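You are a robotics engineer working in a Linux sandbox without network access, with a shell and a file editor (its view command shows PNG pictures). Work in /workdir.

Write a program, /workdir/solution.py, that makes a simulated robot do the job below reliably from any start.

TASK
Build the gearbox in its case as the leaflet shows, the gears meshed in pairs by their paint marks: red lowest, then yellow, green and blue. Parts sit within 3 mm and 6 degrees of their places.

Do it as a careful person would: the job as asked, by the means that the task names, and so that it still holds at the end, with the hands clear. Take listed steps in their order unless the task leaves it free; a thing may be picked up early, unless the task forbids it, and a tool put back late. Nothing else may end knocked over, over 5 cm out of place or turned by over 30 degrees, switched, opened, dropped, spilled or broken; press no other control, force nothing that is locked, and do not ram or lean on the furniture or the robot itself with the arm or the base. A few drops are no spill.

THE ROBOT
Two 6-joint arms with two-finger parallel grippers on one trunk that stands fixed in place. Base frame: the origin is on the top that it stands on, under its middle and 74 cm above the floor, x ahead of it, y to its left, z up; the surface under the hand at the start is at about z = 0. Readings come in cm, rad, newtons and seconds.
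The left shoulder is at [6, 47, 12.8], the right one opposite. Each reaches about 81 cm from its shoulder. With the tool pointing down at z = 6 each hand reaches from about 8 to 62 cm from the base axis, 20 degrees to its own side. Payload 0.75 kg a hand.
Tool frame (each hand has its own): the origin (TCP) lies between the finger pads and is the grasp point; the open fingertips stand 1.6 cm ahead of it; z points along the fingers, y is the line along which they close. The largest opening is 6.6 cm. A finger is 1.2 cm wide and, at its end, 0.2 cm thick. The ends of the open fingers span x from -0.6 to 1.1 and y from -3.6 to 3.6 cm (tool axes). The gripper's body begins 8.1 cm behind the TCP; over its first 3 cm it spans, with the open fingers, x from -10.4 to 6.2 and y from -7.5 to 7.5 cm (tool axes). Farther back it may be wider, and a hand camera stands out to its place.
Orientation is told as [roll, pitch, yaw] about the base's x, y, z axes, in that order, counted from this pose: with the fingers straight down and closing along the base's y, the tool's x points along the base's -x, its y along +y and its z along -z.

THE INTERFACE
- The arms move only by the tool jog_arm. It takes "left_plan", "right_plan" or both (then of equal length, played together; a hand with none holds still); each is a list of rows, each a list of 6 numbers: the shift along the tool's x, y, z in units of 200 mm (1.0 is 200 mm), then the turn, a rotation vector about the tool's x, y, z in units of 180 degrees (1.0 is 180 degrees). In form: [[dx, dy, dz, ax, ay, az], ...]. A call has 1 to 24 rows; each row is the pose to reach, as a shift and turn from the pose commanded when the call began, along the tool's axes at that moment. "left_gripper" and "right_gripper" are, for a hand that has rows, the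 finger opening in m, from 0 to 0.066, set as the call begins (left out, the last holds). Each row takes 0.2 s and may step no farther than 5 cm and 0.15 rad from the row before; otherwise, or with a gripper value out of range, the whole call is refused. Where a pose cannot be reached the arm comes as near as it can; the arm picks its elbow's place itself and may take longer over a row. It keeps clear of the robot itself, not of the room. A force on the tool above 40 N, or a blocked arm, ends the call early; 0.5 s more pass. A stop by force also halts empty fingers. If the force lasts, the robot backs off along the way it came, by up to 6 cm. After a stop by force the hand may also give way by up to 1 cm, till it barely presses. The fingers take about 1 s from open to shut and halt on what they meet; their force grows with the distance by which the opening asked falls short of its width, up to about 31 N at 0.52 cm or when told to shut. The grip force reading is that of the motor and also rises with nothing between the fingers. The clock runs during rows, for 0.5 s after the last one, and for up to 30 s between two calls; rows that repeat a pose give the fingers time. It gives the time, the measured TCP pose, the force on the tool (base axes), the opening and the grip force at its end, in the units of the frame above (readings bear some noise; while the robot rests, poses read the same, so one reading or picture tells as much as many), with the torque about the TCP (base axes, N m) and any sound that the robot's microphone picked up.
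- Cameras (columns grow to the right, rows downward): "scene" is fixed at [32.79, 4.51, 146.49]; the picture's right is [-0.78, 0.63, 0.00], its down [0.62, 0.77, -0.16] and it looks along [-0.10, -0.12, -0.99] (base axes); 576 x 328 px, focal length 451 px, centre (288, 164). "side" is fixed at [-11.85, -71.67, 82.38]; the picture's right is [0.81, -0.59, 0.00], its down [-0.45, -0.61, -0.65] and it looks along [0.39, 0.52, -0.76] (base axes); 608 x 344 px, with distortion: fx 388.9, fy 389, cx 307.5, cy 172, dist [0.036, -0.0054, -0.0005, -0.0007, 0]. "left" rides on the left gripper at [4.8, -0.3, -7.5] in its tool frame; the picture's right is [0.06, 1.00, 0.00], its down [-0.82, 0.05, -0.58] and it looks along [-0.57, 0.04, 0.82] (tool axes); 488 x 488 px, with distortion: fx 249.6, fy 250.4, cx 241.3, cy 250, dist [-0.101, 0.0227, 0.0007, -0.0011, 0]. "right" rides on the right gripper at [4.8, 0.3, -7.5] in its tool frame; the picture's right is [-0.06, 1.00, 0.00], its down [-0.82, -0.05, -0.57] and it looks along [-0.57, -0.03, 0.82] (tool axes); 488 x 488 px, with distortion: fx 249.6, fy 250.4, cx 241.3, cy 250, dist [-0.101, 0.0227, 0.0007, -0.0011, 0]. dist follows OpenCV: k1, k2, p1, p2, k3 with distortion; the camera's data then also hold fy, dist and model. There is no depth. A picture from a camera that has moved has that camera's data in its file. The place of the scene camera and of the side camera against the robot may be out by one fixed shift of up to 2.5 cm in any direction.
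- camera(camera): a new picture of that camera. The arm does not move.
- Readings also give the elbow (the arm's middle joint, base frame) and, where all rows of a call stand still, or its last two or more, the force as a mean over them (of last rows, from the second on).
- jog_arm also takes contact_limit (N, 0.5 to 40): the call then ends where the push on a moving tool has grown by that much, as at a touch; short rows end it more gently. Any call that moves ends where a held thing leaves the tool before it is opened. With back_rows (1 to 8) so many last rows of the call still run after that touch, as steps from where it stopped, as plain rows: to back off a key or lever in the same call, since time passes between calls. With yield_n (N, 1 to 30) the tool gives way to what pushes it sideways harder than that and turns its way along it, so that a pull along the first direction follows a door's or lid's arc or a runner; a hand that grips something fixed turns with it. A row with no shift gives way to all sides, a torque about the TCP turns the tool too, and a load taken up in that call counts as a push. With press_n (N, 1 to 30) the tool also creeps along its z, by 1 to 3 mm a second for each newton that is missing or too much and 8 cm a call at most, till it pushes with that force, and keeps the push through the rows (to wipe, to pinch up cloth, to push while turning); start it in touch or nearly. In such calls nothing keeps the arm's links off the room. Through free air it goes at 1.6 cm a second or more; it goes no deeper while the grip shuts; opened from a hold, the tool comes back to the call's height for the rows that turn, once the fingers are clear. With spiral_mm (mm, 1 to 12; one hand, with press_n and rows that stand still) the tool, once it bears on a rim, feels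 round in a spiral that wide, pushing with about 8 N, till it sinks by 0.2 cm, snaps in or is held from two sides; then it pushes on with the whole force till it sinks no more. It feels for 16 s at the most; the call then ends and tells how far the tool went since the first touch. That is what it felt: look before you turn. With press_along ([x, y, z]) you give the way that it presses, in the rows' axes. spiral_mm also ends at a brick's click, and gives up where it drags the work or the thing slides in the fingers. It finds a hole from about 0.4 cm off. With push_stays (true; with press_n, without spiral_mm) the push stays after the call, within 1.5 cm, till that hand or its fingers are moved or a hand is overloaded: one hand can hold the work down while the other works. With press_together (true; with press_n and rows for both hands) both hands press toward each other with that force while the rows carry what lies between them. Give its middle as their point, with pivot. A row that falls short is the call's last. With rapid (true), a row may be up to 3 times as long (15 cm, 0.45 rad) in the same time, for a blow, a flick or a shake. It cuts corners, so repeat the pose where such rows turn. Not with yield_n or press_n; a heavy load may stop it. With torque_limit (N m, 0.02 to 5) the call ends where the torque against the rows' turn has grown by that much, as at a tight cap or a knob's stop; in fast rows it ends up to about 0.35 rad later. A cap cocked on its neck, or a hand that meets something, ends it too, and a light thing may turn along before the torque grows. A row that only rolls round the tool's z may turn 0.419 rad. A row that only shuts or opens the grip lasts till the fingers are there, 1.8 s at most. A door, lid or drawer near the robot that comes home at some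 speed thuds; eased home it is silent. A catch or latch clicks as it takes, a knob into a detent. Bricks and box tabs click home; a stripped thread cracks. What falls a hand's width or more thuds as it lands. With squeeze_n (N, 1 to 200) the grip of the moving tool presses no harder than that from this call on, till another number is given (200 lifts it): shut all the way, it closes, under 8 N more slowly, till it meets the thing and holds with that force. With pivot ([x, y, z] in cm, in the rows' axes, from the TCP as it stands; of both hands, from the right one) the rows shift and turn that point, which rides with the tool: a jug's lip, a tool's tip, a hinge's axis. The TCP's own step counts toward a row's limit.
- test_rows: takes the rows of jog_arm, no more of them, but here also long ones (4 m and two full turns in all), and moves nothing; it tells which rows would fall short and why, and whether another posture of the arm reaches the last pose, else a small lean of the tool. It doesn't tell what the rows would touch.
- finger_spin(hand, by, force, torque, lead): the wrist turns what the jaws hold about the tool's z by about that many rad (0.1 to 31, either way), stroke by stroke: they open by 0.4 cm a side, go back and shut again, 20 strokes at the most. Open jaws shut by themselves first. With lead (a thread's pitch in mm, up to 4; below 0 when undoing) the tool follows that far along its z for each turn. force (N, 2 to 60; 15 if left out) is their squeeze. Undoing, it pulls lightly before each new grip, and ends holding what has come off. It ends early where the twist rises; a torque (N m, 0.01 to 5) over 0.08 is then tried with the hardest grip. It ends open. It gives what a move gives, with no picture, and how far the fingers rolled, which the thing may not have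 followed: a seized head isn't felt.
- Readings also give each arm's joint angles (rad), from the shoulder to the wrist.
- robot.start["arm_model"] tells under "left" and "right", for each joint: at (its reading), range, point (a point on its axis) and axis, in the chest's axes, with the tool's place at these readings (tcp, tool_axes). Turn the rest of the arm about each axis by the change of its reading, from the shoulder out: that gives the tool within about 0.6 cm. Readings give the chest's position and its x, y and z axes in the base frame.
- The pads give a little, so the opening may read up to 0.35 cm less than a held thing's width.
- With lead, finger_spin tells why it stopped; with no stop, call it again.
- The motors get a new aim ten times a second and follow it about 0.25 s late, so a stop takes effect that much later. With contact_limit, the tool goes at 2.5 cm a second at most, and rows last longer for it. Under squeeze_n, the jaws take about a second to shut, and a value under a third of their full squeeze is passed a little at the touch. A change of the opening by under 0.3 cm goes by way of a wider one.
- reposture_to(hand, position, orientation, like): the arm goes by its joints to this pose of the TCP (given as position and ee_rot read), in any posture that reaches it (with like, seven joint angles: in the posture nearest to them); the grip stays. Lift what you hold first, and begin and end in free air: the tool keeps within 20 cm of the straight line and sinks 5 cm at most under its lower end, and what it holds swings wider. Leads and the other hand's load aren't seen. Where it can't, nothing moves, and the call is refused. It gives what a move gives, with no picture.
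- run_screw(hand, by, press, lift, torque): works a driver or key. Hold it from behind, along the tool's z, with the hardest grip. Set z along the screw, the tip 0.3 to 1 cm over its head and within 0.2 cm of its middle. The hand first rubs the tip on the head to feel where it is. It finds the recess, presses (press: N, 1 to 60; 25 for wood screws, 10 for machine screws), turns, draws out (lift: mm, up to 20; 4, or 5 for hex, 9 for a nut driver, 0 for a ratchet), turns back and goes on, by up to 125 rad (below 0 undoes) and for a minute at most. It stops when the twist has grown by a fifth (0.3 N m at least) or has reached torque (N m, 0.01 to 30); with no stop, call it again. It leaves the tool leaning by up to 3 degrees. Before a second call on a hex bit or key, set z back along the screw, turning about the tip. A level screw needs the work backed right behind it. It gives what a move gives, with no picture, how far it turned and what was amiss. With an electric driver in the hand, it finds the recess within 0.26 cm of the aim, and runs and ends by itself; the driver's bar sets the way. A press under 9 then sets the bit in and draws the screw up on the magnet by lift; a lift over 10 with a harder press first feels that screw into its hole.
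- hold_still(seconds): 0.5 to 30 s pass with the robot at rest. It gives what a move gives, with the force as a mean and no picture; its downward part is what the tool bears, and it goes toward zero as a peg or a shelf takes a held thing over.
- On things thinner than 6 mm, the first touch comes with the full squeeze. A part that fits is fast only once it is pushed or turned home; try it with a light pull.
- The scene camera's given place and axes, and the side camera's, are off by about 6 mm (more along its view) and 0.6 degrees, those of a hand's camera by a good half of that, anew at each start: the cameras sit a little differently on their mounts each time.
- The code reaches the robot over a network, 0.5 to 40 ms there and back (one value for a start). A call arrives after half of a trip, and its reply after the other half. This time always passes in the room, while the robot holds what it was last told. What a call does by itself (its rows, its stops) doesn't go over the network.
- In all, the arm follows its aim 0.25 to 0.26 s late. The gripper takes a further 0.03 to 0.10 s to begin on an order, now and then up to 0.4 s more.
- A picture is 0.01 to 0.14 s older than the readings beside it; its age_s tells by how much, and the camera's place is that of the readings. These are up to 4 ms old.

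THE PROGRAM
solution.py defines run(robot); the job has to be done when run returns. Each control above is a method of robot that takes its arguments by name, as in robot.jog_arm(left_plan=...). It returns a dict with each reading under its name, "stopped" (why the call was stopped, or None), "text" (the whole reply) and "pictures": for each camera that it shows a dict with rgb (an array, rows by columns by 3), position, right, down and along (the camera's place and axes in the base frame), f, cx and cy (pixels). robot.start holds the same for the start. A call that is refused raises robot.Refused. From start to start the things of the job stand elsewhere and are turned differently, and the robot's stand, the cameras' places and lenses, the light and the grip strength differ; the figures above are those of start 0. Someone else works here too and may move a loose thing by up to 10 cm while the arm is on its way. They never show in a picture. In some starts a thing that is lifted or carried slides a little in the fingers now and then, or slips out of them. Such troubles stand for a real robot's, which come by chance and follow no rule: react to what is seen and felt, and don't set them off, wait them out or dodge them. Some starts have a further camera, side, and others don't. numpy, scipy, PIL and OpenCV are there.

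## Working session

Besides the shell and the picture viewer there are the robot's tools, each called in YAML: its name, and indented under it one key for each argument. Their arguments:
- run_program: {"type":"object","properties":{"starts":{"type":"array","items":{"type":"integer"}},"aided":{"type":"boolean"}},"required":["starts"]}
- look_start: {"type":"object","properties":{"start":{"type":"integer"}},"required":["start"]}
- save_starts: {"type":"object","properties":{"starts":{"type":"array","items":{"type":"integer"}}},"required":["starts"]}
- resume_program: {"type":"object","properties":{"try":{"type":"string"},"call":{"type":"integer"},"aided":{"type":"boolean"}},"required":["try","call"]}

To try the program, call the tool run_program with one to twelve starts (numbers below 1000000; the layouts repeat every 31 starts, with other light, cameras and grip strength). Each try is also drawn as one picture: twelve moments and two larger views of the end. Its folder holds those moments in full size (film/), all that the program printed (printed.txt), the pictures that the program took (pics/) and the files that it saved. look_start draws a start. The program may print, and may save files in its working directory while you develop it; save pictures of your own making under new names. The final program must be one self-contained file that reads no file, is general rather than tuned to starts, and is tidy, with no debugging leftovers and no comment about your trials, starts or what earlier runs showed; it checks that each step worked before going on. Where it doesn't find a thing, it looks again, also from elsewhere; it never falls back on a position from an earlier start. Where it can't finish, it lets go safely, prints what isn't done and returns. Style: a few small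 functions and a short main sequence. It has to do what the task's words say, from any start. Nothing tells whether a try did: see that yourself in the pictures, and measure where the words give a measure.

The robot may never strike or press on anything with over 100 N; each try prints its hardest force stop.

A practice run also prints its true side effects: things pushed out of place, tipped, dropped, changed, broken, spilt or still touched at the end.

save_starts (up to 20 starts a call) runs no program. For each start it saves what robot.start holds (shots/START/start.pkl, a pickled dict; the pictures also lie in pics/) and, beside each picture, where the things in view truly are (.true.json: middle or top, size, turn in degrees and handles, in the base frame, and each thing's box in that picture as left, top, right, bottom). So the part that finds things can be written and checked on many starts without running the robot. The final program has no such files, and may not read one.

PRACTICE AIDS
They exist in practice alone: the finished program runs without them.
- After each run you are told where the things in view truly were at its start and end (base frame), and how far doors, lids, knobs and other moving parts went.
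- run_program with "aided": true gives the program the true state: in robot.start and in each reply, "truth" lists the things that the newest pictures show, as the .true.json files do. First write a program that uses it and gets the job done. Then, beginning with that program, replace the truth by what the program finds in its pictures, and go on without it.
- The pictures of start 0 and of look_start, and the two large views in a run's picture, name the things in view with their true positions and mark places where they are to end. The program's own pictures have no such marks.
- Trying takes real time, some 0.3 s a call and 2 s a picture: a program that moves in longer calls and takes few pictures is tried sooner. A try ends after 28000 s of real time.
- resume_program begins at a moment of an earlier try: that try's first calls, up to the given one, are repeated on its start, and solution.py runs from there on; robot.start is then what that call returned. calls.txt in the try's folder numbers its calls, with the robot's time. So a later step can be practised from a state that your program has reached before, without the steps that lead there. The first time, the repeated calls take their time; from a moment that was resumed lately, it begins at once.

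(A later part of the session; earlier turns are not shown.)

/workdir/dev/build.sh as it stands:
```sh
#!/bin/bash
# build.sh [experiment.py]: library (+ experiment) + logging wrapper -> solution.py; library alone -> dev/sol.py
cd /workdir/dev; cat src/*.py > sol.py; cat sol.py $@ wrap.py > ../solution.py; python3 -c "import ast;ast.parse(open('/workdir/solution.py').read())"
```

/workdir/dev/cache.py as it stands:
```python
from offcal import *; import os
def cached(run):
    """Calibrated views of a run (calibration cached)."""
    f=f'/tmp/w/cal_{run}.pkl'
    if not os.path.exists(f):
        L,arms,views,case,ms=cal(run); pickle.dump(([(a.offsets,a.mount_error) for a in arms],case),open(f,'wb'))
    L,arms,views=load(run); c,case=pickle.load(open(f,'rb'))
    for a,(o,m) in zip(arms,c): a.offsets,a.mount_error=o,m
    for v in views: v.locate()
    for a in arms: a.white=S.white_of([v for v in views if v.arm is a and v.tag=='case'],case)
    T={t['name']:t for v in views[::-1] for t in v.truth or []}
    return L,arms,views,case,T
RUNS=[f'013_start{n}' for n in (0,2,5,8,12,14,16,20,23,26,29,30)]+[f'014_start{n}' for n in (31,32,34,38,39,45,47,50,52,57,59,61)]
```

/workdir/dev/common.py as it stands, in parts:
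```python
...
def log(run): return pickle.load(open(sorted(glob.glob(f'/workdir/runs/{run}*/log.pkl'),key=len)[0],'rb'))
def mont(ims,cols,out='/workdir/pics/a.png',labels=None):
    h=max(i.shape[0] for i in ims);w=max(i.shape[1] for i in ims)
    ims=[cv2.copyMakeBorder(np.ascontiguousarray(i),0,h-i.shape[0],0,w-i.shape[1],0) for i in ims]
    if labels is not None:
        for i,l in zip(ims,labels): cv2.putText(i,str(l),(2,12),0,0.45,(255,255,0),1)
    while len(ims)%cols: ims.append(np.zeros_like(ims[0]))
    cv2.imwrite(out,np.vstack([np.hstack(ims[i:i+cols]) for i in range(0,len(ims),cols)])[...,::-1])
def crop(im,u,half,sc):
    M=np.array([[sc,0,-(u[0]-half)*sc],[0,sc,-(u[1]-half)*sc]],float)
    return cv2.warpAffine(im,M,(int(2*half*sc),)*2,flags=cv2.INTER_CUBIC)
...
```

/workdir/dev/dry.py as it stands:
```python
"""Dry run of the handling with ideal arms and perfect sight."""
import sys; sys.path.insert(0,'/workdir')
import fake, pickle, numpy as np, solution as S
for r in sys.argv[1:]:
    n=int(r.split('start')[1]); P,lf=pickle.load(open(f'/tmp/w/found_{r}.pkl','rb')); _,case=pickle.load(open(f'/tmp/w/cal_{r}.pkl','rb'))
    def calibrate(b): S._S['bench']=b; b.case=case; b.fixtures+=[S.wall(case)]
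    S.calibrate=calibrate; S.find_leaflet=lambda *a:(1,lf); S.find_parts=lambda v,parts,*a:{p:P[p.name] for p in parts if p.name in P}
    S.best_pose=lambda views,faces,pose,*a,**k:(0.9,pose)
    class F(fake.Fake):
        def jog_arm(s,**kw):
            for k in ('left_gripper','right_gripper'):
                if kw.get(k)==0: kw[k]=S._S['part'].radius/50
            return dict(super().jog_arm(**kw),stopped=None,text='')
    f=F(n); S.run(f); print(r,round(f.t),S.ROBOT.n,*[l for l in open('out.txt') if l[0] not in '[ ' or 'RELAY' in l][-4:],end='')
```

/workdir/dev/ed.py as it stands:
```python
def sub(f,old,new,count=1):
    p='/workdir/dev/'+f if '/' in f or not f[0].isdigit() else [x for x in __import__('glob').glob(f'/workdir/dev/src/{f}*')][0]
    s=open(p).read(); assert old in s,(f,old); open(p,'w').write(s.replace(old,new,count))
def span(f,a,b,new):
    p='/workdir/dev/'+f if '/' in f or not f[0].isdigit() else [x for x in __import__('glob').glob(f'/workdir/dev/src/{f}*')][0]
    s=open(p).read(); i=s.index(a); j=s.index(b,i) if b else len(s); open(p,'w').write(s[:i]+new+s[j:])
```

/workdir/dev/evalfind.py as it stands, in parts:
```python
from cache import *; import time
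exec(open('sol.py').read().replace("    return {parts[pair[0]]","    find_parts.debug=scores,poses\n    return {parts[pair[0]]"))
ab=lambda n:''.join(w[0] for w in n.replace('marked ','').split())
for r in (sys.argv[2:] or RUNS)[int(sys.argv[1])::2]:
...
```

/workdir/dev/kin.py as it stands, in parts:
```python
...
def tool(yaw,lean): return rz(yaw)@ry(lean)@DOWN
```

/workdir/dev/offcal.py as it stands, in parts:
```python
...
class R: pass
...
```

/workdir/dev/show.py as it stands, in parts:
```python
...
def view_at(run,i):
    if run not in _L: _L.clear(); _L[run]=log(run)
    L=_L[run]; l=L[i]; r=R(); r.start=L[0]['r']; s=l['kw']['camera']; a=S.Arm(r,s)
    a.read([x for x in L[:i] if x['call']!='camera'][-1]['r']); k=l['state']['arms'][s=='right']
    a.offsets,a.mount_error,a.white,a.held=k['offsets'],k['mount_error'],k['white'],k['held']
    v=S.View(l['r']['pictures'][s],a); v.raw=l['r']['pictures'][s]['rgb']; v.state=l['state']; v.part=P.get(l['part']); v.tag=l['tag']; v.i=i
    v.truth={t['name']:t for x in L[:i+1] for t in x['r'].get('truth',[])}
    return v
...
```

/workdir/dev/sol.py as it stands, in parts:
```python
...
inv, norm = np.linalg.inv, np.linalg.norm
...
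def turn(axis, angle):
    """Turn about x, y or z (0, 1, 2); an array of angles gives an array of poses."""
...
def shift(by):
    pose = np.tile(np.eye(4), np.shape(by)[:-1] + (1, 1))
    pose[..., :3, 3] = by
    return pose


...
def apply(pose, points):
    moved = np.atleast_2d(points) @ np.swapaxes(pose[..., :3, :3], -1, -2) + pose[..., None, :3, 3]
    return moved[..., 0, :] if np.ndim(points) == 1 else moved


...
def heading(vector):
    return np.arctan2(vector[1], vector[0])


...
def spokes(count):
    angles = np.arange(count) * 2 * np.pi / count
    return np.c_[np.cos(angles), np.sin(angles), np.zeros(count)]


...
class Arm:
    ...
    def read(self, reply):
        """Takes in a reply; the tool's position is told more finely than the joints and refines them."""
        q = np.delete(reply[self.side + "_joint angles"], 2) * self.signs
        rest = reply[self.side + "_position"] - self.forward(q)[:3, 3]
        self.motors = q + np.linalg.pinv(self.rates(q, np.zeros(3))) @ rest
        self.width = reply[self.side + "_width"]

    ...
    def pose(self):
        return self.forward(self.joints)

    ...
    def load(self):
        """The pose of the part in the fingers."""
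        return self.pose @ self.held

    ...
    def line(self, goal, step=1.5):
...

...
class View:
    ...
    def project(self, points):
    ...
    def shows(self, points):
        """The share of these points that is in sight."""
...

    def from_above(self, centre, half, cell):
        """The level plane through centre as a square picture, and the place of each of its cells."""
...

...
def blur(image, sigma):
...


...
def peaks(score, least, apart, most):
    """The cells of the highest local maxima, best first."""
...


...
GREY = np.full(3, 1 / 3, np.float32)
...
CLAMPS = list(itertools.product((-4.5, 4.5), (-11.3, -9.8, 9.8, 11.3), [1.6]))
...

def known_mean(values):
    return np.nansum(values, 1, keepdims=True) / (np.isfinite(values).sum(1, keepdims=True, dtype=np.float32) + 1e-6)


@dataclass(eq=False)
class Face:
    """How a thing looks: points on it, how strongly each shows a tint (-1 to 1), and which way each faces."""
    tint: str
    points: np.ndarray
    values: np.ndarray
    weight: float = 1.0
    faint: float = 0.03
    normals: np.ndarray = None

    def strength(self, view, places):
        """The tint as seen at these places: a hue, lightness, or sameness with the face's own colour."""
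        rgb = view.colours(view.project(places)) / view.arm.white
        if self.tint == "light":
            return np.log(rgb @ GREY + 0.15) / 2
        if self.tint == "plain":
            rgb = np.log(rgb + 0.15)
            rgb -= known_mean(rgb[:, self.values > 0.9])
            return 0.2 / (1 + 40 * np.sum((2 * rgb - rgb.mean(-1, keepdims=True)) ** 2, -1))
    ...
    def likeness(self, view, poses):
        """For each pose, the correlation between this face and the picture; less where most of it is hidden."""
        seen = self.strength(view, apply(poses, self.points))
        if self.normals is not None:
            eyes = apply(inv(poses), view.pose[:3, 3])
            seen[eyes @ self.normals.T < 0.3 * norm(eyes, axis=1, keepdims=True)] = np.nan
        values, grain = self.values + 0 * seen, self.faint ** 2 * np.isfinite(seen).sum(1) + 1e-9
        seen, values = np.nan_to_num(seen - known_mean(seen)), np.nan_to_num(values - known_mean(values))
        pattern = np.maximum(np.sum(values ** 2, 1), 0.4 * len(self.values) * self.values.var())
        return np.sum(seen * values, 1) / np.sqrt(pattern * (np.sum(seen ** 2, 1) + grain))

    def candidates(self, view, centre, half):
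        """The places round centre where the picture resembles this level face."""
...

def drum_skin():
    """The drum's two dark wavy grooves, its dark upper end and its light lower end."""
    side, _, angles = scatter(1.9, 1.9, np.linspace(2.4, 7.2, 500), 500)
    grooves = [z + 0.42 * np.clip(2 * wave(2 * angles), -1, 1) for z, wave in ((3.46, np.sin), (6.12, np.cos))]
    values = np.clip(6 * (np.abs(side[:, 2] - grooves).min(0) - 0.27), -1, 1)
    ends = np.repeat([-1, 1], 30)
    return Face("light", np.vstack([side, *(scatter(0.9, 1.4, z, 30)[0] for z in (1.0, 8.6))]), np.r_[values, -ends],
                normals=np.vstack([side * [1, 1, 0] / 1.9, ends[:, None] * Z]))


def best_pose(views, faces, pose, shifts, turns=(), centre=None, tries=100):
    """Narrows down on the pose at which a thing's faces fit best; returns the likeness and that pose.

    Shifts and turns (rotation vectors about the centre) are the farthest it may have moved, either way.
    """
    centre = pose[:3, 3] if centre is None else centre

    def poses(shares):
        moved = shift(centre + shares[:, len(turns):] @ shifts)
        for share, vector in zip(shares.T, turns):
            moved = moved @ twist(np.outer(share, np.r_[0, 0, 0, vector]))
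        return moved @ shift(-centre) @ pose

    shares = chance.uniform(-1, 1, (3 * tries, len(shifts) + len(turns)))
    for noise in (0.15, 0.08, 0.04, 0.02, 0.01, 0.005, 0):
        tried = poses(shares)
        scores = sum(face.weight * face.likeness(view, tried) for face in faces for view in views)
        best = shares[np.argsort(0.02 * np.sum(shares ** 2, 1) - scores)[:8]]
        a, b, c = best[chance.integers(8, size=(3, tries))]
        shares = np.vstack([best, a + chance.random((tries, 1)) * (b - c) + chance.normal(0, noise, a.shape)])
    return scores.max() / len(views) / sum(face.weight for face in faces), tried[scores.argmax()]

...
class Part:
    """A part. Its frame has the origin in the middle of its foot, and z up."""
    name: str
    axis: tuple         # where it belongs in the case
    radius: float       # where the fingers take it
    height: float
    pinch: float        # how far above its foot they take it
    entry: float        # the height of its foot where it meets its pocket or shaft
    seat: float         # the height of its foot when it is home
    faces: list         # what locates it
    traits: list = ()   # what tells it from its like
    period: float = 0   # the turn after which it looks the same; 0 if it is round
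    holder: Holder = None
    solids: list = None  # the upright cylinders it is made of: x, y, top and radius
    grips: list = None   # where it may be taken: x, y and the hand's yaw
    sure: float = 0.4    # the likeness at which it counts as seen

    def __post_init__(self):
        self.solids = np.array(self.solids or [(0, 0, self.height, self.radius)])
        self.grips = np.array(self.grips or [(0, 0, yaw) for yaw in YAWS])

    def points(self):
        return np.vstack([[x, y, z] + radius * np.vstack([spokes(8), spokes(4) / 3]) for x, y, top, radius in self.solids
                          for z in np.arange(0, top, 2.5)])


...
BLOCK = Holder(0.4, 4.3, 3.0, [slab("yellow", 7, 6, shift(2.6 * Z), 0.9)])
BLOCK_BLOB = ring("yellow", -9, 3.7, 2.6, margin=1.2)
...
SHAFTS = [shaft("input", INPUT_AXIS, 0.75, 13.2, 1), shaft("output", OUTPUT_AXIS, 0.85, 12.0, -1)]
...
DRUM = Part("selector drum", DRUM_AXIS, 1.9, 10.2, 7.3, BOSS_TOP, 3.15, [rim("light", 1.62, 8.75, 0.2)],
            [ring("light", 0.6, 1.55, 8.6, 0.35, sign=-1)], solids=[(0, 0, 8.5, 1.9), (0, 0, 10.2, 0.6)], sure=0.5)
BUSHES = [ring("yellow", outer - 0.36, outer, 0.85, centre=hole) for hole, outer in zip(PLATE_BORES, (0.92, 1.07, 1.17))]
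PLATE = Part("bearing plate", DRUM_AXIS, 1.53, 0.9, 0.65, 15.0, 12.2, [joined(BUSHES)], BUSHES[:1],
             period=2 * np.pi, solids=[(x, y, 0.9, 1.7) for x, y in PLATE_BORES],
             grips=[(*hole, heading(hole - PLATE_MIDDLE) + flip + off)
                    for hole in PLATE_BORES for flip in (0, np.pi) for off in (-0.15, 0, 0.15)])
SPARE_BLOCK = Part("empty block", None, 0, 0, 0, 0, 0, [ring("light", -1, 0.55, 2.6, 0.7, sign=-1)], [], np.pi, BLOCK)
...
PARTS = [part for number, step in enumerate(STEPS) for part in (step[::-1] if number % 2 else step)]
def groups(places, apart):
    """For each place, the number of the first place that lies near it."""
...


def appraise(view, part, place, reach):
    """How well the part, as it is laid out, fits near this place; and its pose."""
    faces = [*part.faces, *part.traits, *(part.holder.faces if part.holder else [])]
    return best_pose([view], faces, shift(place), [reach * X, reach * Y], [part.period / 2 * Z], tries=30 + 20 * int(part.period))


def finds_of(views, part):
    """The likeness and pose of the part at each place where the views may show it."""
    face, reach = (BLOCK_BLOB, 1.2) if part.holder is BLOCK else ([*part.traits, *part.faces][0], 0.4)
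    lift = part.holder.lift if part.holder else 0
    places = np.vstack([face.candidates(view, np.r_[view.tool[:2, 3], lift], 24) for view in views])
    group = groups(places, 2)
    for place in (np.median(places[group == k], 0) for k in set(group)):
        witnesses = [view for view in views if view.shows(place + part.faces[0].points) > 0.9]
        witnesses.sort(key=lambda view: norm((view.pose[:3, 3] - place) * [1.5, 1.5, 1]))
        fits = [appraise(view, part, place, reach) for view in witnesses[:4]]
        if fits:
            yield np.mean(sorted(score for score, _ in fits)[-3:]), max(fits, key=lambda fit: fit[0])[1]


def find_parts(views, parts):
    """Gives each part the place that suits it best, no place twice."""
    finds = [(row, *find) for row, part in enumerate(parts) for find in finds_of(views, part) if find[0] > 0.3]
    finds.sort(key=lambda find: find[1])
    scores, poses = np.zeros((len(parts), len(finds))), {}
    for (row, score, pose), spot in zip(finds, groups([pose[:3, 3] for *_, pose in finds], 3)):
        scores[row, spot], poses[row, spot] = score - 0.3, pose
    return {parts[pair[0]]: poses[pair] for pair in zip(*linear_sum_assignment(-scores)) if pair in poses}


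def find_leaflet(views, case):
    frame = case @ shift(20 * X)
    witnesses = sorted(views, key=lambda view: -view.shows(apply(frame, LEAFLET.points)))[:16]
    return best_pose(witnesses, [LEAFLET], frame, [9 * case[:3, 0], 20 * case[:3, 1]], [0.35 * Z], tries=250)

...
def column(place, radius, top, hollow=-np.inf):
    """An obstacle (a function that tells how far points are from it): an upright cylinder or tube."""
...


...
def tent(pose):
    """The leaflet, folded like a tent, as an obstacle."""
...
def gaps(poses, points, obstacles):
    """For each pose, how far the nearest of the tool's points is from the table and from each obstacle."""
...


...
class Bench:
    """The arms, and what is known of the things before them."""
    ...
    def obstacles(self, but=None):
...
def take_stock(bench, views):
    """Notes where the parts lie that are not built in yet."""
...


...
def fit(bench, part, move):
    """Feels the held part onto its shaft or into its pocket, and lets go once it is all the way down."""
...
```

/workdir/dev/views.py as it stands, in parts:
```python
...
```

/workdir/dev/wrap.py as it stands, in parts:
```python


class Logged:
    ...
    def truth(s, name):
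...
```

```bash
cd /workdir/dev; python3 - <<'E'
from ed import *
sub('dry.py',"    class F(","    if not hasattr(S,'sink0'): S.sink0=S.sink\n    S.sink=lambda arm,goal,p:(S.sink0(arm,goal,p),arm.line(S.shift(goal-arm.load[:3,3])@arm.pose))\n    class F(")
E
cat offcal.py; cat > surveys.py <<'E'
"""surveys(run) -> list of (views, state, truth) for each look-around of a run made with spy.py"""
from views import *
def surveys(run):
    L=log(run); out=[]; cur=[]
    for i,l in enumerate(L):
        if l['call']=='camera' and l.get('tag')=='survey':
            cur.append(view_at(run,i))
            if len(cur)==28: out.append(cur); cur=[]
    return out
E
cat > x5.py <<'E'
from surveys import *
import cache
from sol import *
ims=[]
def add(views,t):
    c=np.array(t['centre']); print(t)
    W=sorted([v for v in views if v.shows(c+3*spokes(8))>0.9],key=lambda v:norm((v.pose[:3,3]-c)*[1.5,1.5,1]))[:5]
    for v in W: ims.append(crop(np.nan_to_num(v.rgb).astype(np.uint8),v.project(c),60,2.5))
    while len(ims)%5: ims.append(ims[-1]*0)
for r in ('013_start5','007_start24'):
    L,arms,views,case,T=cache.cached(r); add([v for v in views if v.tag=='survey'],T['selector drum'])
for r,n in (('019_start47','selector drum'),('019_start33','output shaft')):
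    sv=surveys(r)[-1]; add(sv,sv[-1].truth[n])
mont(ims,5)
E
python3 x5.py
```

```text
"""Offline recomputation of the calibration from a run's logged case views."""
from common import *; import sol as S, sys
class R: pass
def load(run):
    L=log(run); r=R(); r.start=L[0]['r']; arms={s:S.Arm(r,s) for s in ('left','right')}; views=[]
    for i,l in enumerate(L):
        if l['call']=='jog_arm':
            for a in arms.values(): a.read(l['r'])
        if l['call']=='camera' and l['kw']['camera'] in arms:
            s=l['kw']['camera']; v=S.View(l['r']['pictures'][s],arms[s]); v.tag=l.get('tag'); v.i=i; v.raw=l['r']['pictures'][s]['rgb']; v.truth=l['r'].get('truth'); v.width=arms[s].width; views.append(v)
    return L,list(arms.values()),views
def cal(run):
    L,arms,views=load(run)
    scene=S.View([l for l in L if l['call']=='camera' and l['kw']['camera']=='scene'][0]['r']['pictures']['scene'])
    rough=S.search_outline(scene,S.polygon(S.RIM,S.RIM_TOP,0.3),[35,0],40,0.3,np.arange(-np.pi,np.pi,0.08))[1]
    case=None; si=[]
    for v in views:
        if v.tag!='case': continue
        v.locate(); m=S.apply(rough if case is None else case,[1,0,S.RIM_TOP])
        pose,pts,holes=S.match_bolt_holes(S.dark_holes(v,m,18),case)
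        if len(pts)>=(7 if case is None else 5):
            si.append(S.Sighting(v,pts,v.project(holes))); case,=S.adjust(arms,[(pose if case is None else case,si)],5)
    for reach in (3,1.5):
        ms=[S.Match(s.view,case,np.vstack([S.RIM_OUTLINE,S.BOSS_OUTLINE]),reach,S.GREY,8) for s in si]
        case,=S.adjust(arms,[(case,ms)],0.4)
    for v in views: v.locate()
    return L,arms,views,case,ms
if __name__=='__main__':
    out={}
    for n in (21,3,24,28):
        L,arms,views,case,ms=cal(f'007_start{n}')
        out[tuple(np.round(L[0]['r']['left_position'],1).tolist())]=dict(case=case.tolist(),arms=[(a.offsets.tolist(),a.mount_error.tolist()) for a in arms])
    open('x_cal.py','w').write('\nCAL = '+repr(out)+'\n')
{'name': 'selector drum', 'centre': [49.4, 46.8, 1.9], 'size': [3.8, 3.8, 10.2], 'yaw': -6.0, 'tilt': 90, 'foot_top_z': [-0.8, 4.5]}
{'name': 'selector drum', 'centre': [67.2, 29.2, 1.9], 'size': [3.8, 3.8, 10.2], 'yaw': -106.0, 'tilt': 90, 'foot_top_z': [-0.4, 4.1]}
{'name': 'selector drum', 'centre': [24.1, 10.8, 1.9], 'size': [3.8, 3.8, 10.2], 'yaw': -44.0, 'tilt': 90, 'foot_top_z': [-0.2, 4.1]}
{'name': 'output shaft', 'centre': [36.7, -0.4, 4.1], 'size': [1.7, 1.7, 12.0], 'yaw': -49.0, 'tilt': 90, 'foot_top_z': [3.0, 5.3]}
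```

View /workdir/pics/a.png

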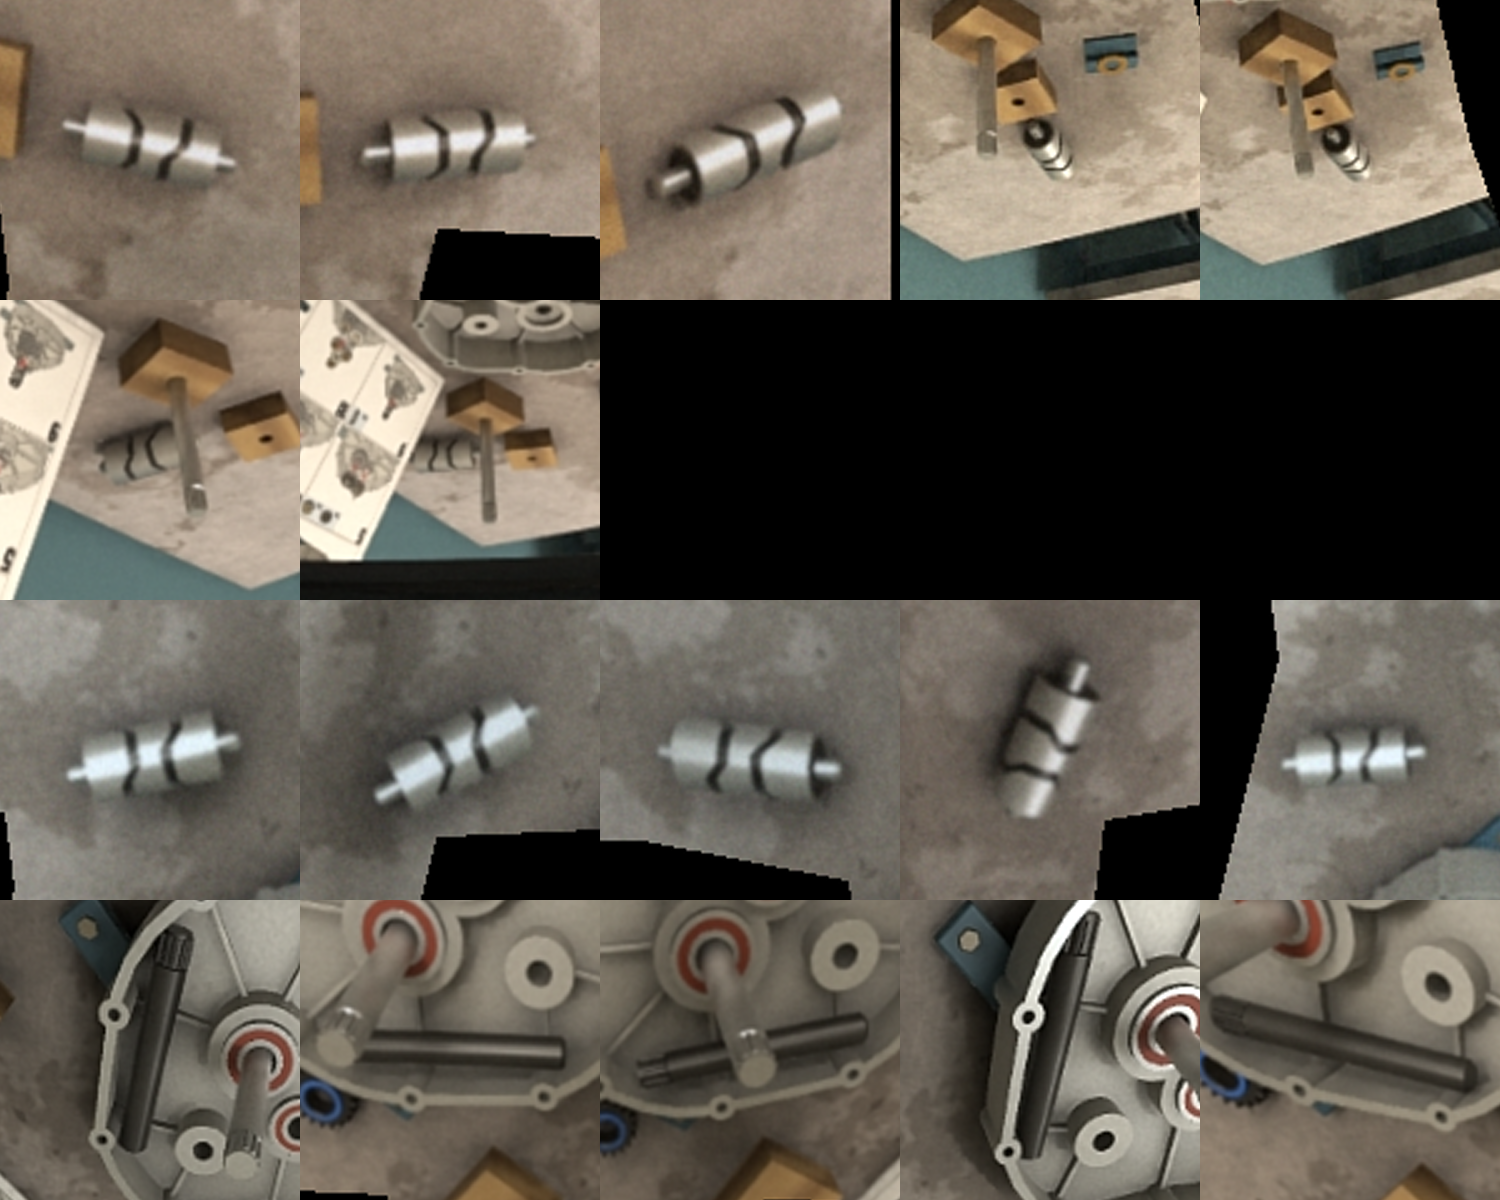

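```bash
cd /workdir/dev; python3 - <<'E'
from ed import *
sub('50',"def find_leaflet(",'''def strays(views, obstacles):
    """The places on the table where something shows that is none of the known obstacles."""
    layers = []
    for view in views:
        image, places = view.from_above(np.array([40, 0, 2]), 75, 0.25)
        light = np.log(image @ GREY + 15)
        light[norm(places - view.pose[:3, 3], axis=2) > 55] = np.nan
        layers.append(blur((light - blur(light, 2)) ** 2, 4)[::3, ::3])
    contrast, places = np.ma.median(np.ma.masked_invalid(layers), 0).filled(0), places[::3, ::3]
    free = gaps(shift(places - 2 * Z), np.zeros((1, 3)), obstacles)[..., 1:].min(-1) > 1
    return places[peaks(contrast * free, 0, 5, 8)]


def find_lying(views, part, place):
    """How well the part fits near this place if it lies on its side; and its pose."""
    centre, fits = np.r_[place[:2], part.radius], []
    seers = witnesses(views, centre + 3 * spokes(12))
    for yaw in np.arange(4) * np.pi / 2 if seers else ():
        pose = shift(centre) @ turn(2, yaw) @ turn(1, np.pi / 2) @ shift(-part.height / 2 * Z)
        fits.append(best_pose(seers, part.flank, pose, [2 * X, 2 * Y], [0.8 * Z, 1.6 * pose[:3, 2]], centre, tries=400))
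    return fits


def find_leaflet(''')
span('50','def finds_of(','def find_parts(','''def witnesses(views, points):
    """The four nearest views that show these points."""
    showing = [view for view in views if view.shows(points) > 0.9]
    return sorted(showing, key=lambda view: norm((view.pose[:3, 3] - points[0]) * [1.5, 1.5, 1]))[:4]


def finds_of(views, part):
    """The likeness and pose of the part at each place where the views may show it."""
    face, reach = (BLOCK_BLOB, 1.2) if part.holder is BLOCK else ([*part.traits, *part.faces][0], 0.4)
    lift = part.holder.lift if part.holder else 0
    places = np.vstack([face.candidates(view, np.r_[view.tool[:2, 3], lift], 24) for view in views])
    group = groups(places, 2)
    for place in (np.median(places[group == k], 0) for k in set(group)):
        fits = [appraise(view, part, place, reach) for view in witnesses(views, place + part.faces[0].points)]
        if fits:
            yield np.mean(sorted(score for score, _ in fits)[-3:]), max(fits, key=lambda fit: fit[0])[1]


''')
sub('50',"    sure: float","    flank: list = ()     # how it looks when it lies on its side\n    sure: float")
sub('50',"(0, 0, 10.2, 0.6)], sure=0.5)","(0, 0, 10.2, 0.6)],\n            flank=[drum_skin()], sure=0.5)")
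E
./build.sh spy.py; cat > x5.py <<'E'
from surveys import *
import cache,time
exec(open('sol.py').read().replace("    return {parts[pair[0]]","    find_parts.debug=scores,poses\n    return {parts[pair[0]]"))
ab=lambda n:''.join(w[0] for w in n.replace('marked ','').split())
for r in sys.argv[1:]:
    if r<'015': L,arms,views,case,T=cache.cached(r); sv=[v for v in views if v.tag=='survey'][:28]; built=[]
    else: sv=surveys(r)[-1]; case=sv[0].state['case']; T=sv[-1].truth; built=sv[0].state['built']
    rb=R(); rb.start=log(r)[0]['r']; b=Bench(rb); b.case=case; b.built=[p for p in PARTS if p.name in built]
    b.fixtures+=[column(case[:3,3],11,6)]+ [column(clamp, 1.3, clamp[2]) for clamp in apply(case, CLAMPS)]+[tent(find_leaflet(sv,case)[1])]
    t=time.time(); take_stock(b,sv); sc,po=find_parts.debug; parts=[p for p in PARTS+[SPARE_BLOCK] if p not in b.built]
    print(r,round(time.time()-t),'built',len(built))
    for i,p in enumerate(parts):
        if p in SHAFTS+[DRUM,PLATE,SPARE_BLOCK]: print('  ',ab(p.name),T.get(p.name,{}).get('centre'),[(round(sc[i,j]+.3,2).item(),po[i,j][:2,3].round().tolist()) for j in np.argsort(-sc[i])[:3] if sc[i,j]>0])
    t=time.time(); P=strays(sv,b.obstacles()); print('  strays',round(time.time()-t))
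    for p in P:
        F=sorted(find_lying(sv,DRUM,p),key=lambda f:-f[0]); print('    ',p[:2],[(round(s,2).item(),apply(q,5.1*Z)[:2].round(1).tolist(),round(heading(q[:3,2]),1).item()) for s,q in F[:2]])
    print(round(time.time()-t))
E
python3 x5.py 013_start5 007_start24 019_start35 > /tmp/w/o0 & python3 x5.py 019_start47 019_start37 019_start39; wait; cat /tmp/w/o0
```

```text
019_start47 6 built 14
   sd [24.1, 10.8, 1.9] [(0.36, [65.0, 12.0]), (0.31, [43.0, 0.0])]
   bp [59.4, -34.2, 0.5] [(0.71, [57.0, -36.0]), (0.47, [63.0, -36.0]), (0.3, [62.0, -32.0])]
   eb None [(0.91, [52.0, 32.0]), (0.88, [51.0, 12.0]), (0.87, [54.0, -20.0])]
  strays 1
     [30.25 69.  ] [(0.27, [30.9, 72.3], -0.7), (0.26, [30.9, 71.7], -0.5)]
     [37.   68.25] [(0.25, [37.3, 71.8], -0.6), (0.22, [35.6, 69.8], 1.5)]
     [ 54.25 -20.25] [(0.42, [57.6, -22.1], -2.3), (0.35, [51.2, -19.5], 0.7)]
     [13.75 69.75] [(0.38, [10.9, 68.7], -2.9), (0.36, [11.1, 68.1], -2.8)]
     [24.25  9.75] [(0.52, [24.2, 10.4], -2.4), (0.52, [24.2, 10.4], -2.4)]
     [59.5  68.25] [(0.2, [59.5, 69.9], 1.1), (0.2, [59.8, 69.7], 1.0)]
     [52. 12.] [(0.56, [51.6, 11.3], 3.1), (0.55, [51.6, 11.1], 3.1)]
     [ 60.25 -34.5 ] [(0.29, [60.0, -34.5], -2.5), (0.29, [60.0, -34.4], -2.5)]
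41
019_start37 28 built 3
   is [19.2, 14.0, 6.6] [(0.54, [44.0, -17.0]), (0.52, [47.0, 37.0]), (0.48, [47.0, 23.0])]
   sd [60.9, 32.7, 5.1] [(0.78, [61.0, 33.0]), (0.35, [30.0, -6.0]), (0.31, [-1.0, 2.0])]
   bp [11.8, -31.6, 0.5] [(0.47, [10.0, -29.0])]
   eb None [(0.91, [47.0, 37.0]), (0.87, [47.0, 23.0]), (0.85, [43.0, -17.0])]
  strays 1
     [13.   74.25] [(0.39, [7.5, 72.9], -2.0), (0.22, [15.1, 74.9], 1.4)]
     [ 11.5  -32.25] [(0.27, [14.9, -33.5], 1.9), (0.23, [12.8, -31.7], -2.2)]
     [24.25 74.25] [(0.22, [24.1, 74.8], 1.3), (0.22, [24.1, 74.8], 1.3)]
     [60.25 73.5 ] [(0.35, [64.8, 74.6], 3.0), (0.2, [58.5, 74.6], 1.2)]
     [47.5 22.5] [(0.35, [49.7, 22.5], -0.5), (0.3, [47.5, 23.5], 3.1)]
     [45.25 73.5 ] [(0.23, [43.4, 75.5], -3.1), (0.21, [43.9, 71.8], 1.5)]
     [38.5 73.5] [(0.32, [36.7, 76.8], -0.4), (0.24, [40.3, 76.5], 0.6)]
     [ 45.25 -64.5 ] [(0.26, [42.5, -68.8], 1.3), (0.2, [46.9, -62.7], -2.3)]
35
019_start39 26 built 2
   os [24.6, -7.1, 6.0] [(0.55, [51.0, 11.0]), (0.54, [52.0, -14.0]), (0.51, [53.0, 32.0])]
   is [50.9, 11.5, 7.0] [(0.68, [51.0, 11.0]), (0.57, [51.0, -14.0]), (0.45, [52.0, 32.0])]
   sd [16.5, 7.8, 5.1] [(0.76, [16.0, 8.0]), (0.33, [58.0, -6.0])]
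   bp [58.7, -26.3, 0.5] [(0.82, [56.0, -25.0]), (0.47, [57.0, -30.0])]
   eb None [(0.9, [52.0, 32.0]), (0.86, [51.0, -14.0]), (0.68, [50.0, 11.0])]
  strays 1
     [15.25 69.75] [(0.25, [11.6, 71.2], -2.8), (0.23, [12.3, 71.7], -0.3)]
     [61.75 68.25] [(0.34, [67.7, 70.2], 3.1), (0.19, [61.8, 69.5], 1.1)]
     [37.   68.25] [(0.29, [38.1, 71.5], -0.5), (0.22, [36.6, 69.7], 1.7)]
     [ 58.   -27.75] [(0.41, [57.8, -27.4], -2.2), (0.4, [57.8, -27.4], -2.2)]
     [ 50.5  -69.75] [(0.24, [53.3, -75.4], 1.2), (0.19, [49.7, -70.5], -1.3)]
     [24.25 -7.5 ] [(0.33, [27.2, -5.6], -2.5), (0.33, [27.2, -5.8], -2.5)]
     [31.75  7.5 ] [(0.42, [35.7, 4.9], 2.9), (0.24, [31.7, 9.4], -0.9)]
     [61.   74.25] [(0.19, [60.2, 72.1], -0.7), (0.19, [60.0, 72.1], -0.7)]
34
013_start5 36 built 0
   os [48.8, -20.0, 6.4] [(0.78, [49.0, -20.0]), (0.62, [45.0, 27.0]), (0.49, [48.0, 37.0])]
   is [45.3, 26.4, 7.0] [(0.74, [45.0, 26.0]), (0.61, [48.0, -20.0]), (0.5, [47.0, 36.0])]
   sd [49.4, 46.8, 1.9] [(0.35, [60.0, 19.0]), (0.3, [4.0, -4.0])]
   bp [48.0, -32.9, 0.5] [(0.78, [50.0, -35.0]), (0.51, [49.0, -30.0])]
   eb None [(0.91, [47.0, 36.0]), (0.73, [48.0, -20.0]), (0.72, [45.0, 26.0])]
  strays 2
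     [12.25 74.25] [(0.28, [10.2, 71.1], -2.6), (0.28, [10.2, 71.2], -2.5)]
     [49.   47.25] [(0.64, [49.2, 46.5], -1.7), (0.49, [49.3, 47.1], 1.4)]
     [60.25 73.5 ] [(0.4, [66.7, 76.2], -2.8), (0.21, [59.0, 71.9], 1.5)]
     [23.5  74.25] [(0.22, [21.8, 75.0], 1.3), (0.21, [22.1, 75.0], 1.4)]
     [39.25 73.5 ] [(0.18, [37.6, 75.2], 1.4), (0.18, [37.5, 71.3], 1.6)]
     [ 47.5  -32.25] [(0.4, [47.8, -32.4], -3.1), (0.33, [49.8, -32.7], -2.4)]
     [ 44.5 -64.5] [(0.21, [45.9, -62.6], -2.3), (0.19, [46.0, -65.6], -1.2)]
     [54.25 73.5 ] [(0.2, [54.8, 71.9], 1.5), (0.18, [54.5, 75.2], 1.0)]
31
007_start24 21 built 0
   os [53.3, -20.0, 6.4] [(0.69, [54.0, -20.0]), (0.38, [58.0, 33.0]), (0.35, [57.0, 21.0])]
   is [57.3, 20.9, 7.0] [(0.47, [57.0, 21.0]), (0.47, [53.0, -20.0]), (0.46, [57.0, 33.0])]
   sd [67.2, 29.2, 1.9] [(0.36, [35.0, -10.0])]
   bp [50.3, -49.5, 0.5] [(0.52, [54.0, -50.0]), (0.44, [50.0, -46.0])]
   eb None [(0.9, [57.0, 35.0]), (0.74, [54.0, -20.0]), (0.7, [57.0, 21.0])]
  strays 1
     [16.75 74.25] [(0.42, [19.2, 81.9], -1.4), (0.31, [11.5, 76.1], -0.1)]
     [ 50.5  -48.75] [(0.38, [49.3, -51.8], 2.3), (0.28, [50.5, -48.9], 2.0)]
     [52.75 69.  ] [(0.21, [51.1, 70.7], 1.2), (0.21, [51.6, 70.6], 1.2)]
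     [58.75 74.25] [(0.29, [58.6, 74.1], 2.9), (0.2, [57.7, 70.5], 1.0)]
     [ 49.75 -69.  ] [(0.18, [48.5, -70.1], -1.1), (0.17, [48.6, -70.1], -1.1)]
     [ 30.25 -41.25] [(0.53, [35.1, -36.4], -3.1), (0.43, [34.3, -37.5], -3.1)]
     [ 37. -69.] [(0.2, [39.8, -74.1], 2.1), (0.16, [37.6, -66.8], -1.0)]
     [ 37.   -24.75] [(0.34, [38.2, -22.9], -1.7), (0.33, [38.6, -23.1], -1.7)]
35
019_start35 33 built 3
   is [32.8, 17.8, 6.6] [(0.56, [43.0, -20.0]), (0.54, [40.0, 10.0]), (0.54, [41.0, 27.0])]
   sd [53.5, 28.9, 5.1] [(0.81, [53.0, 29.0]), (0.37, [54.0, 6.0]), (0.3, [29.0, -19.0])]
   bp [43.3, -44.4, 0.5] [(0.84, [44.0, -41.0]), (0.49, [41.0, -46.0]), (0.32, [45.0, -47.0])]
   eb None [(0.91, [42.0, 27.0]), (0.88, [40.0, 11.0]), (0.83, [43.0, -20.0])]
  strays 1
     [40.75 10.5 ] [(0.33, [42.9, 10.6], -0.5), (0.33, [40.0, 9.8], 2.5)]
     [ 43.   -44.25] [(0.34, [43.7, -44.2], -2.9), (0.32, [43.2, -44.1], -2.4)]
     [11.5  68.25] [(0.38, [9.1, 66.4], -2.6), (0.38, [9.0, 66.3], -2.6)]
     [49.75 64.5 ] [(0.22, [51.8, 65.9], 1.2), (0.22, [50.4, 66.2], 1.4)]
     [55.75 74.25] [(0.39, [58.0, 77.4], -2.0), (0.39, [58.6, 77.5], -1.9)]
     [57.25 29.25] [(0.52, [59.8, 29.2], -3.0), (0.51, [59.6, 29.7], -2.9)]
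     [ 31.   -32.25] [(0.36, [31.2, -35.3], 1.1), (0.26, [27.1, -32.9], -2.8)]
     [ 32.5 -22.5] [(0.32, [35.6, -27.6], -1.7), (0.3, [36.2, -23.7], 2.4)]
30
```

```bash
cd /workdir/dev; python3 - <<'E'
from ed import *
span('45','def known_mean(','@dataclass(eq=False)','''def known_mean(values):
    return np.nansum(values, 1, keepdims=True) / (np.isfinite(values).sum(1, keepdims=True, dtype=np.float32) + 1e-6)


def centred(values, strips):
    """Rows of values less the mean of their strip; 0 for what is not known."""
    strip = values.reshape(len(values) * strips, -1)
    return np.nan_to_num(strip - known_mean(strip)).reshape(values.shape)


''')
sub('45',"    normals: np.ndarray = None\n","    normals: np.ndarray = None\n    strips: int = 1\n")
sub('45',"seen, values = np.nan_to_num(seen - known_mean(seen)), np.nan_to_num(values - known_mean(values))","seen, values = centred(seen, self.strips), centred(values, self.strips)")
span('45','def drum_skin(','def best_pose(','''def drum_skin():
    """The drum in strips from its light lower end, over its two dark wavy grooves, to its dark upper end."""
    z, angles = np.meshgrid(np.linspace(0.2, 9.6, 48), np.arange(16) * np.pi / 8)
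    grooves = [middle + 0.42 * np.clip(2 * wave(2 * angles), -1, 1) for middle, wave in ((3.46, np.sin), (6.12, np.cos))]
    values = np.where(z > 8.7, -1, np.clip(6 * (np.abs(z - grooves).min(0) - 0.27), -1, 1))
    beyond = (z - np.clip(z, 1.1, 8.7)).reshape(-1, 1)
    outward = np.repeat(spokes(16), 48, 0)
    points = outward * np.where(beyond, 1.55 - np.abs(beyond), 1.9) + (z.reshape(-1, 1) - beyond) * Z
    return Face("light", points, values.ravel(), normals=np.where(beyond, np.sign(beyond) * Z, outward), strips=16)


''')
sub('50',"tries=30 + 20 * int(part.period))","tries=30 + 10 * int(part.period) ** 2)")
sub('50',"""    contrast, places = np.ma.median(np.ma.masked_invalid(layers), 0).filled(0), places[::3, ::3]
""","""    contrast, places = np.sort(layers, 0)[1], places[::3, ::3]
""")
sub('50',"np.array([40, 0, 2]), 75, 0.25)","np.array([20, 0, 2]), 64, 0.25)")
sub('50',"tries=400","tries=250")
sub('x5.py',"print(r,round(time.time()-t),'built',len(built))","print(r,round(time.time()-t),'built',len(built),'plate yaw',round(np.degrees(heading(b.places[PLATE][:3,0]))-T[PLATE.name]['yaw']))")
sub('x5.py',"for i,p in enumerate(parts):","for i,p in enumerate(parts[:0]):")
sub('x5.py',"F[:2]","F[:2 if F[0][0]>0.4 else 1]")
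E
./build.sh spy.py; python3 x5.py 013_start5 007_start24 > /tmp/w/o0 & python3 x5.py 019_start47 019_start37; wait; cat /tmp/w/o0
```

```text
019_start47 8 built 14 plate yaw -270
  strays 1
     [ 54.25 -19.75] [(0.53, [52.3, -17.0], -2.4), (0.52, [52.3, -17.1], -2.5)]
     [24.25  9.5 ] [(0.6, [24.3, 10.4], -2.4), (0.6, [24.3, 10.4], -2.4)]
     [51.25 12.5 ] [(0.55, [51.6, 11.0], 3.1), (0.4, [52.7, 14.5], 2.7)]
     [ 60.25 -34.  ] [(0.31, [62.7, -34.6], -2.1)]
     [ 44.5 -13. ] [(0.42, [48.2, -10.4], -2.8), (0.26, [45.1, -12.1], 1.8)]
     [54.25 -1.75] [(0.42, [56.6, -0.2], 2.9), (0.41, [56.3, -4.2], -3.1)]
     [ 61.75 -21.25] [(0.44, [58.8, -20.9], -2.2), (0.44, [59.0, -21.1], -2.3)]
     [58.75 -9.25] [(0.43, [61.8, -9.0], -2.9), (0.4, [61.8, -9.7], -2.9)]
36
019_start37 31 built 3 plate yaw 90
  strays 1
     [ 11.5  -31.75] [(0.24, [14.3, -33.4], 2.8)]
     [ 55.75 -64.  ] [(0.19, [55.0, -64.3], -2.9)]
     [47.5 23. ] [(0.31, [49.6, 22.6], -0.5)]
     [ 31.75 -64.  ] [(0.17, [33.6, -66.0], 0.6)]
     [ 23.5 -64. ] [(0.14, [25.2, -63.5], 3.0)]
     [ 16.75 -35.5 ] [(0.25, [17.2, -35.0], 2.5)]
     [-5.    5.75] [(0.47, [-7.6, 2.5], -0.3), (0.29, [-6.5, 7.7], -0.8)]
     [66.25 33.5 ] [(0.39, [67.9, 35.9], -2.4)]
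37
013_start5 37 built 0 plate yaw 90
  strays 1
     [ 57.25 -64.  ] [(0.26, [61.5, -64.7], -3.0)]
     [49. 47.] [(0.74, [49.3, 46.5], -1.7), (0.52, [49.3, 47.1], 1.5)]
     [ 64.75 -64.  ] [(0.27, [66.7, -64.5], -2.9)]
     [ 34.75 -64.  ] [(0.22, [36.4, -68.5], 1.1)]
     [ 47.5 -32.5] [(0.37, [49.2, -32.2], -2.4)]
     [-0.5   7.25] [(0.31, [-2.5, 6.2], -0.2)]
     [ 22. -64.] [(0.21, [18.7, -67.4], 0.5)]
     [ 17.5 -26.5] [(0.29, [17.3, -23.9], 0.8)]
31
007_start24 22 built 0 plate yaw 90
  strays 1
     [ 50.5 -49. ] [(0.32, [49.9, -51.2], 2.4)]
     [ 30.25 -41.5 ] [(0.32, [29.5, -39.2], 1.8)]
     [ 58. -16.] [(0.35, [58.9, -20.6], 3.0)]
     [54.25 -1.75] [(0.4, [55.9, -5.1], 2.9)]
     [ 37.   -25.75] [(0.29, [38.6, -26.3], 1.0)]
     [30.25 20.75] [(0.32, [30.9, 21.3], 1.9)]
     [ 44.5 -11.5] [(0.38, [46.4, -7.5], -1.9)]
     [32.5  37.25] [(0.3, [34.6, 34.4], -2.6)]
34
```

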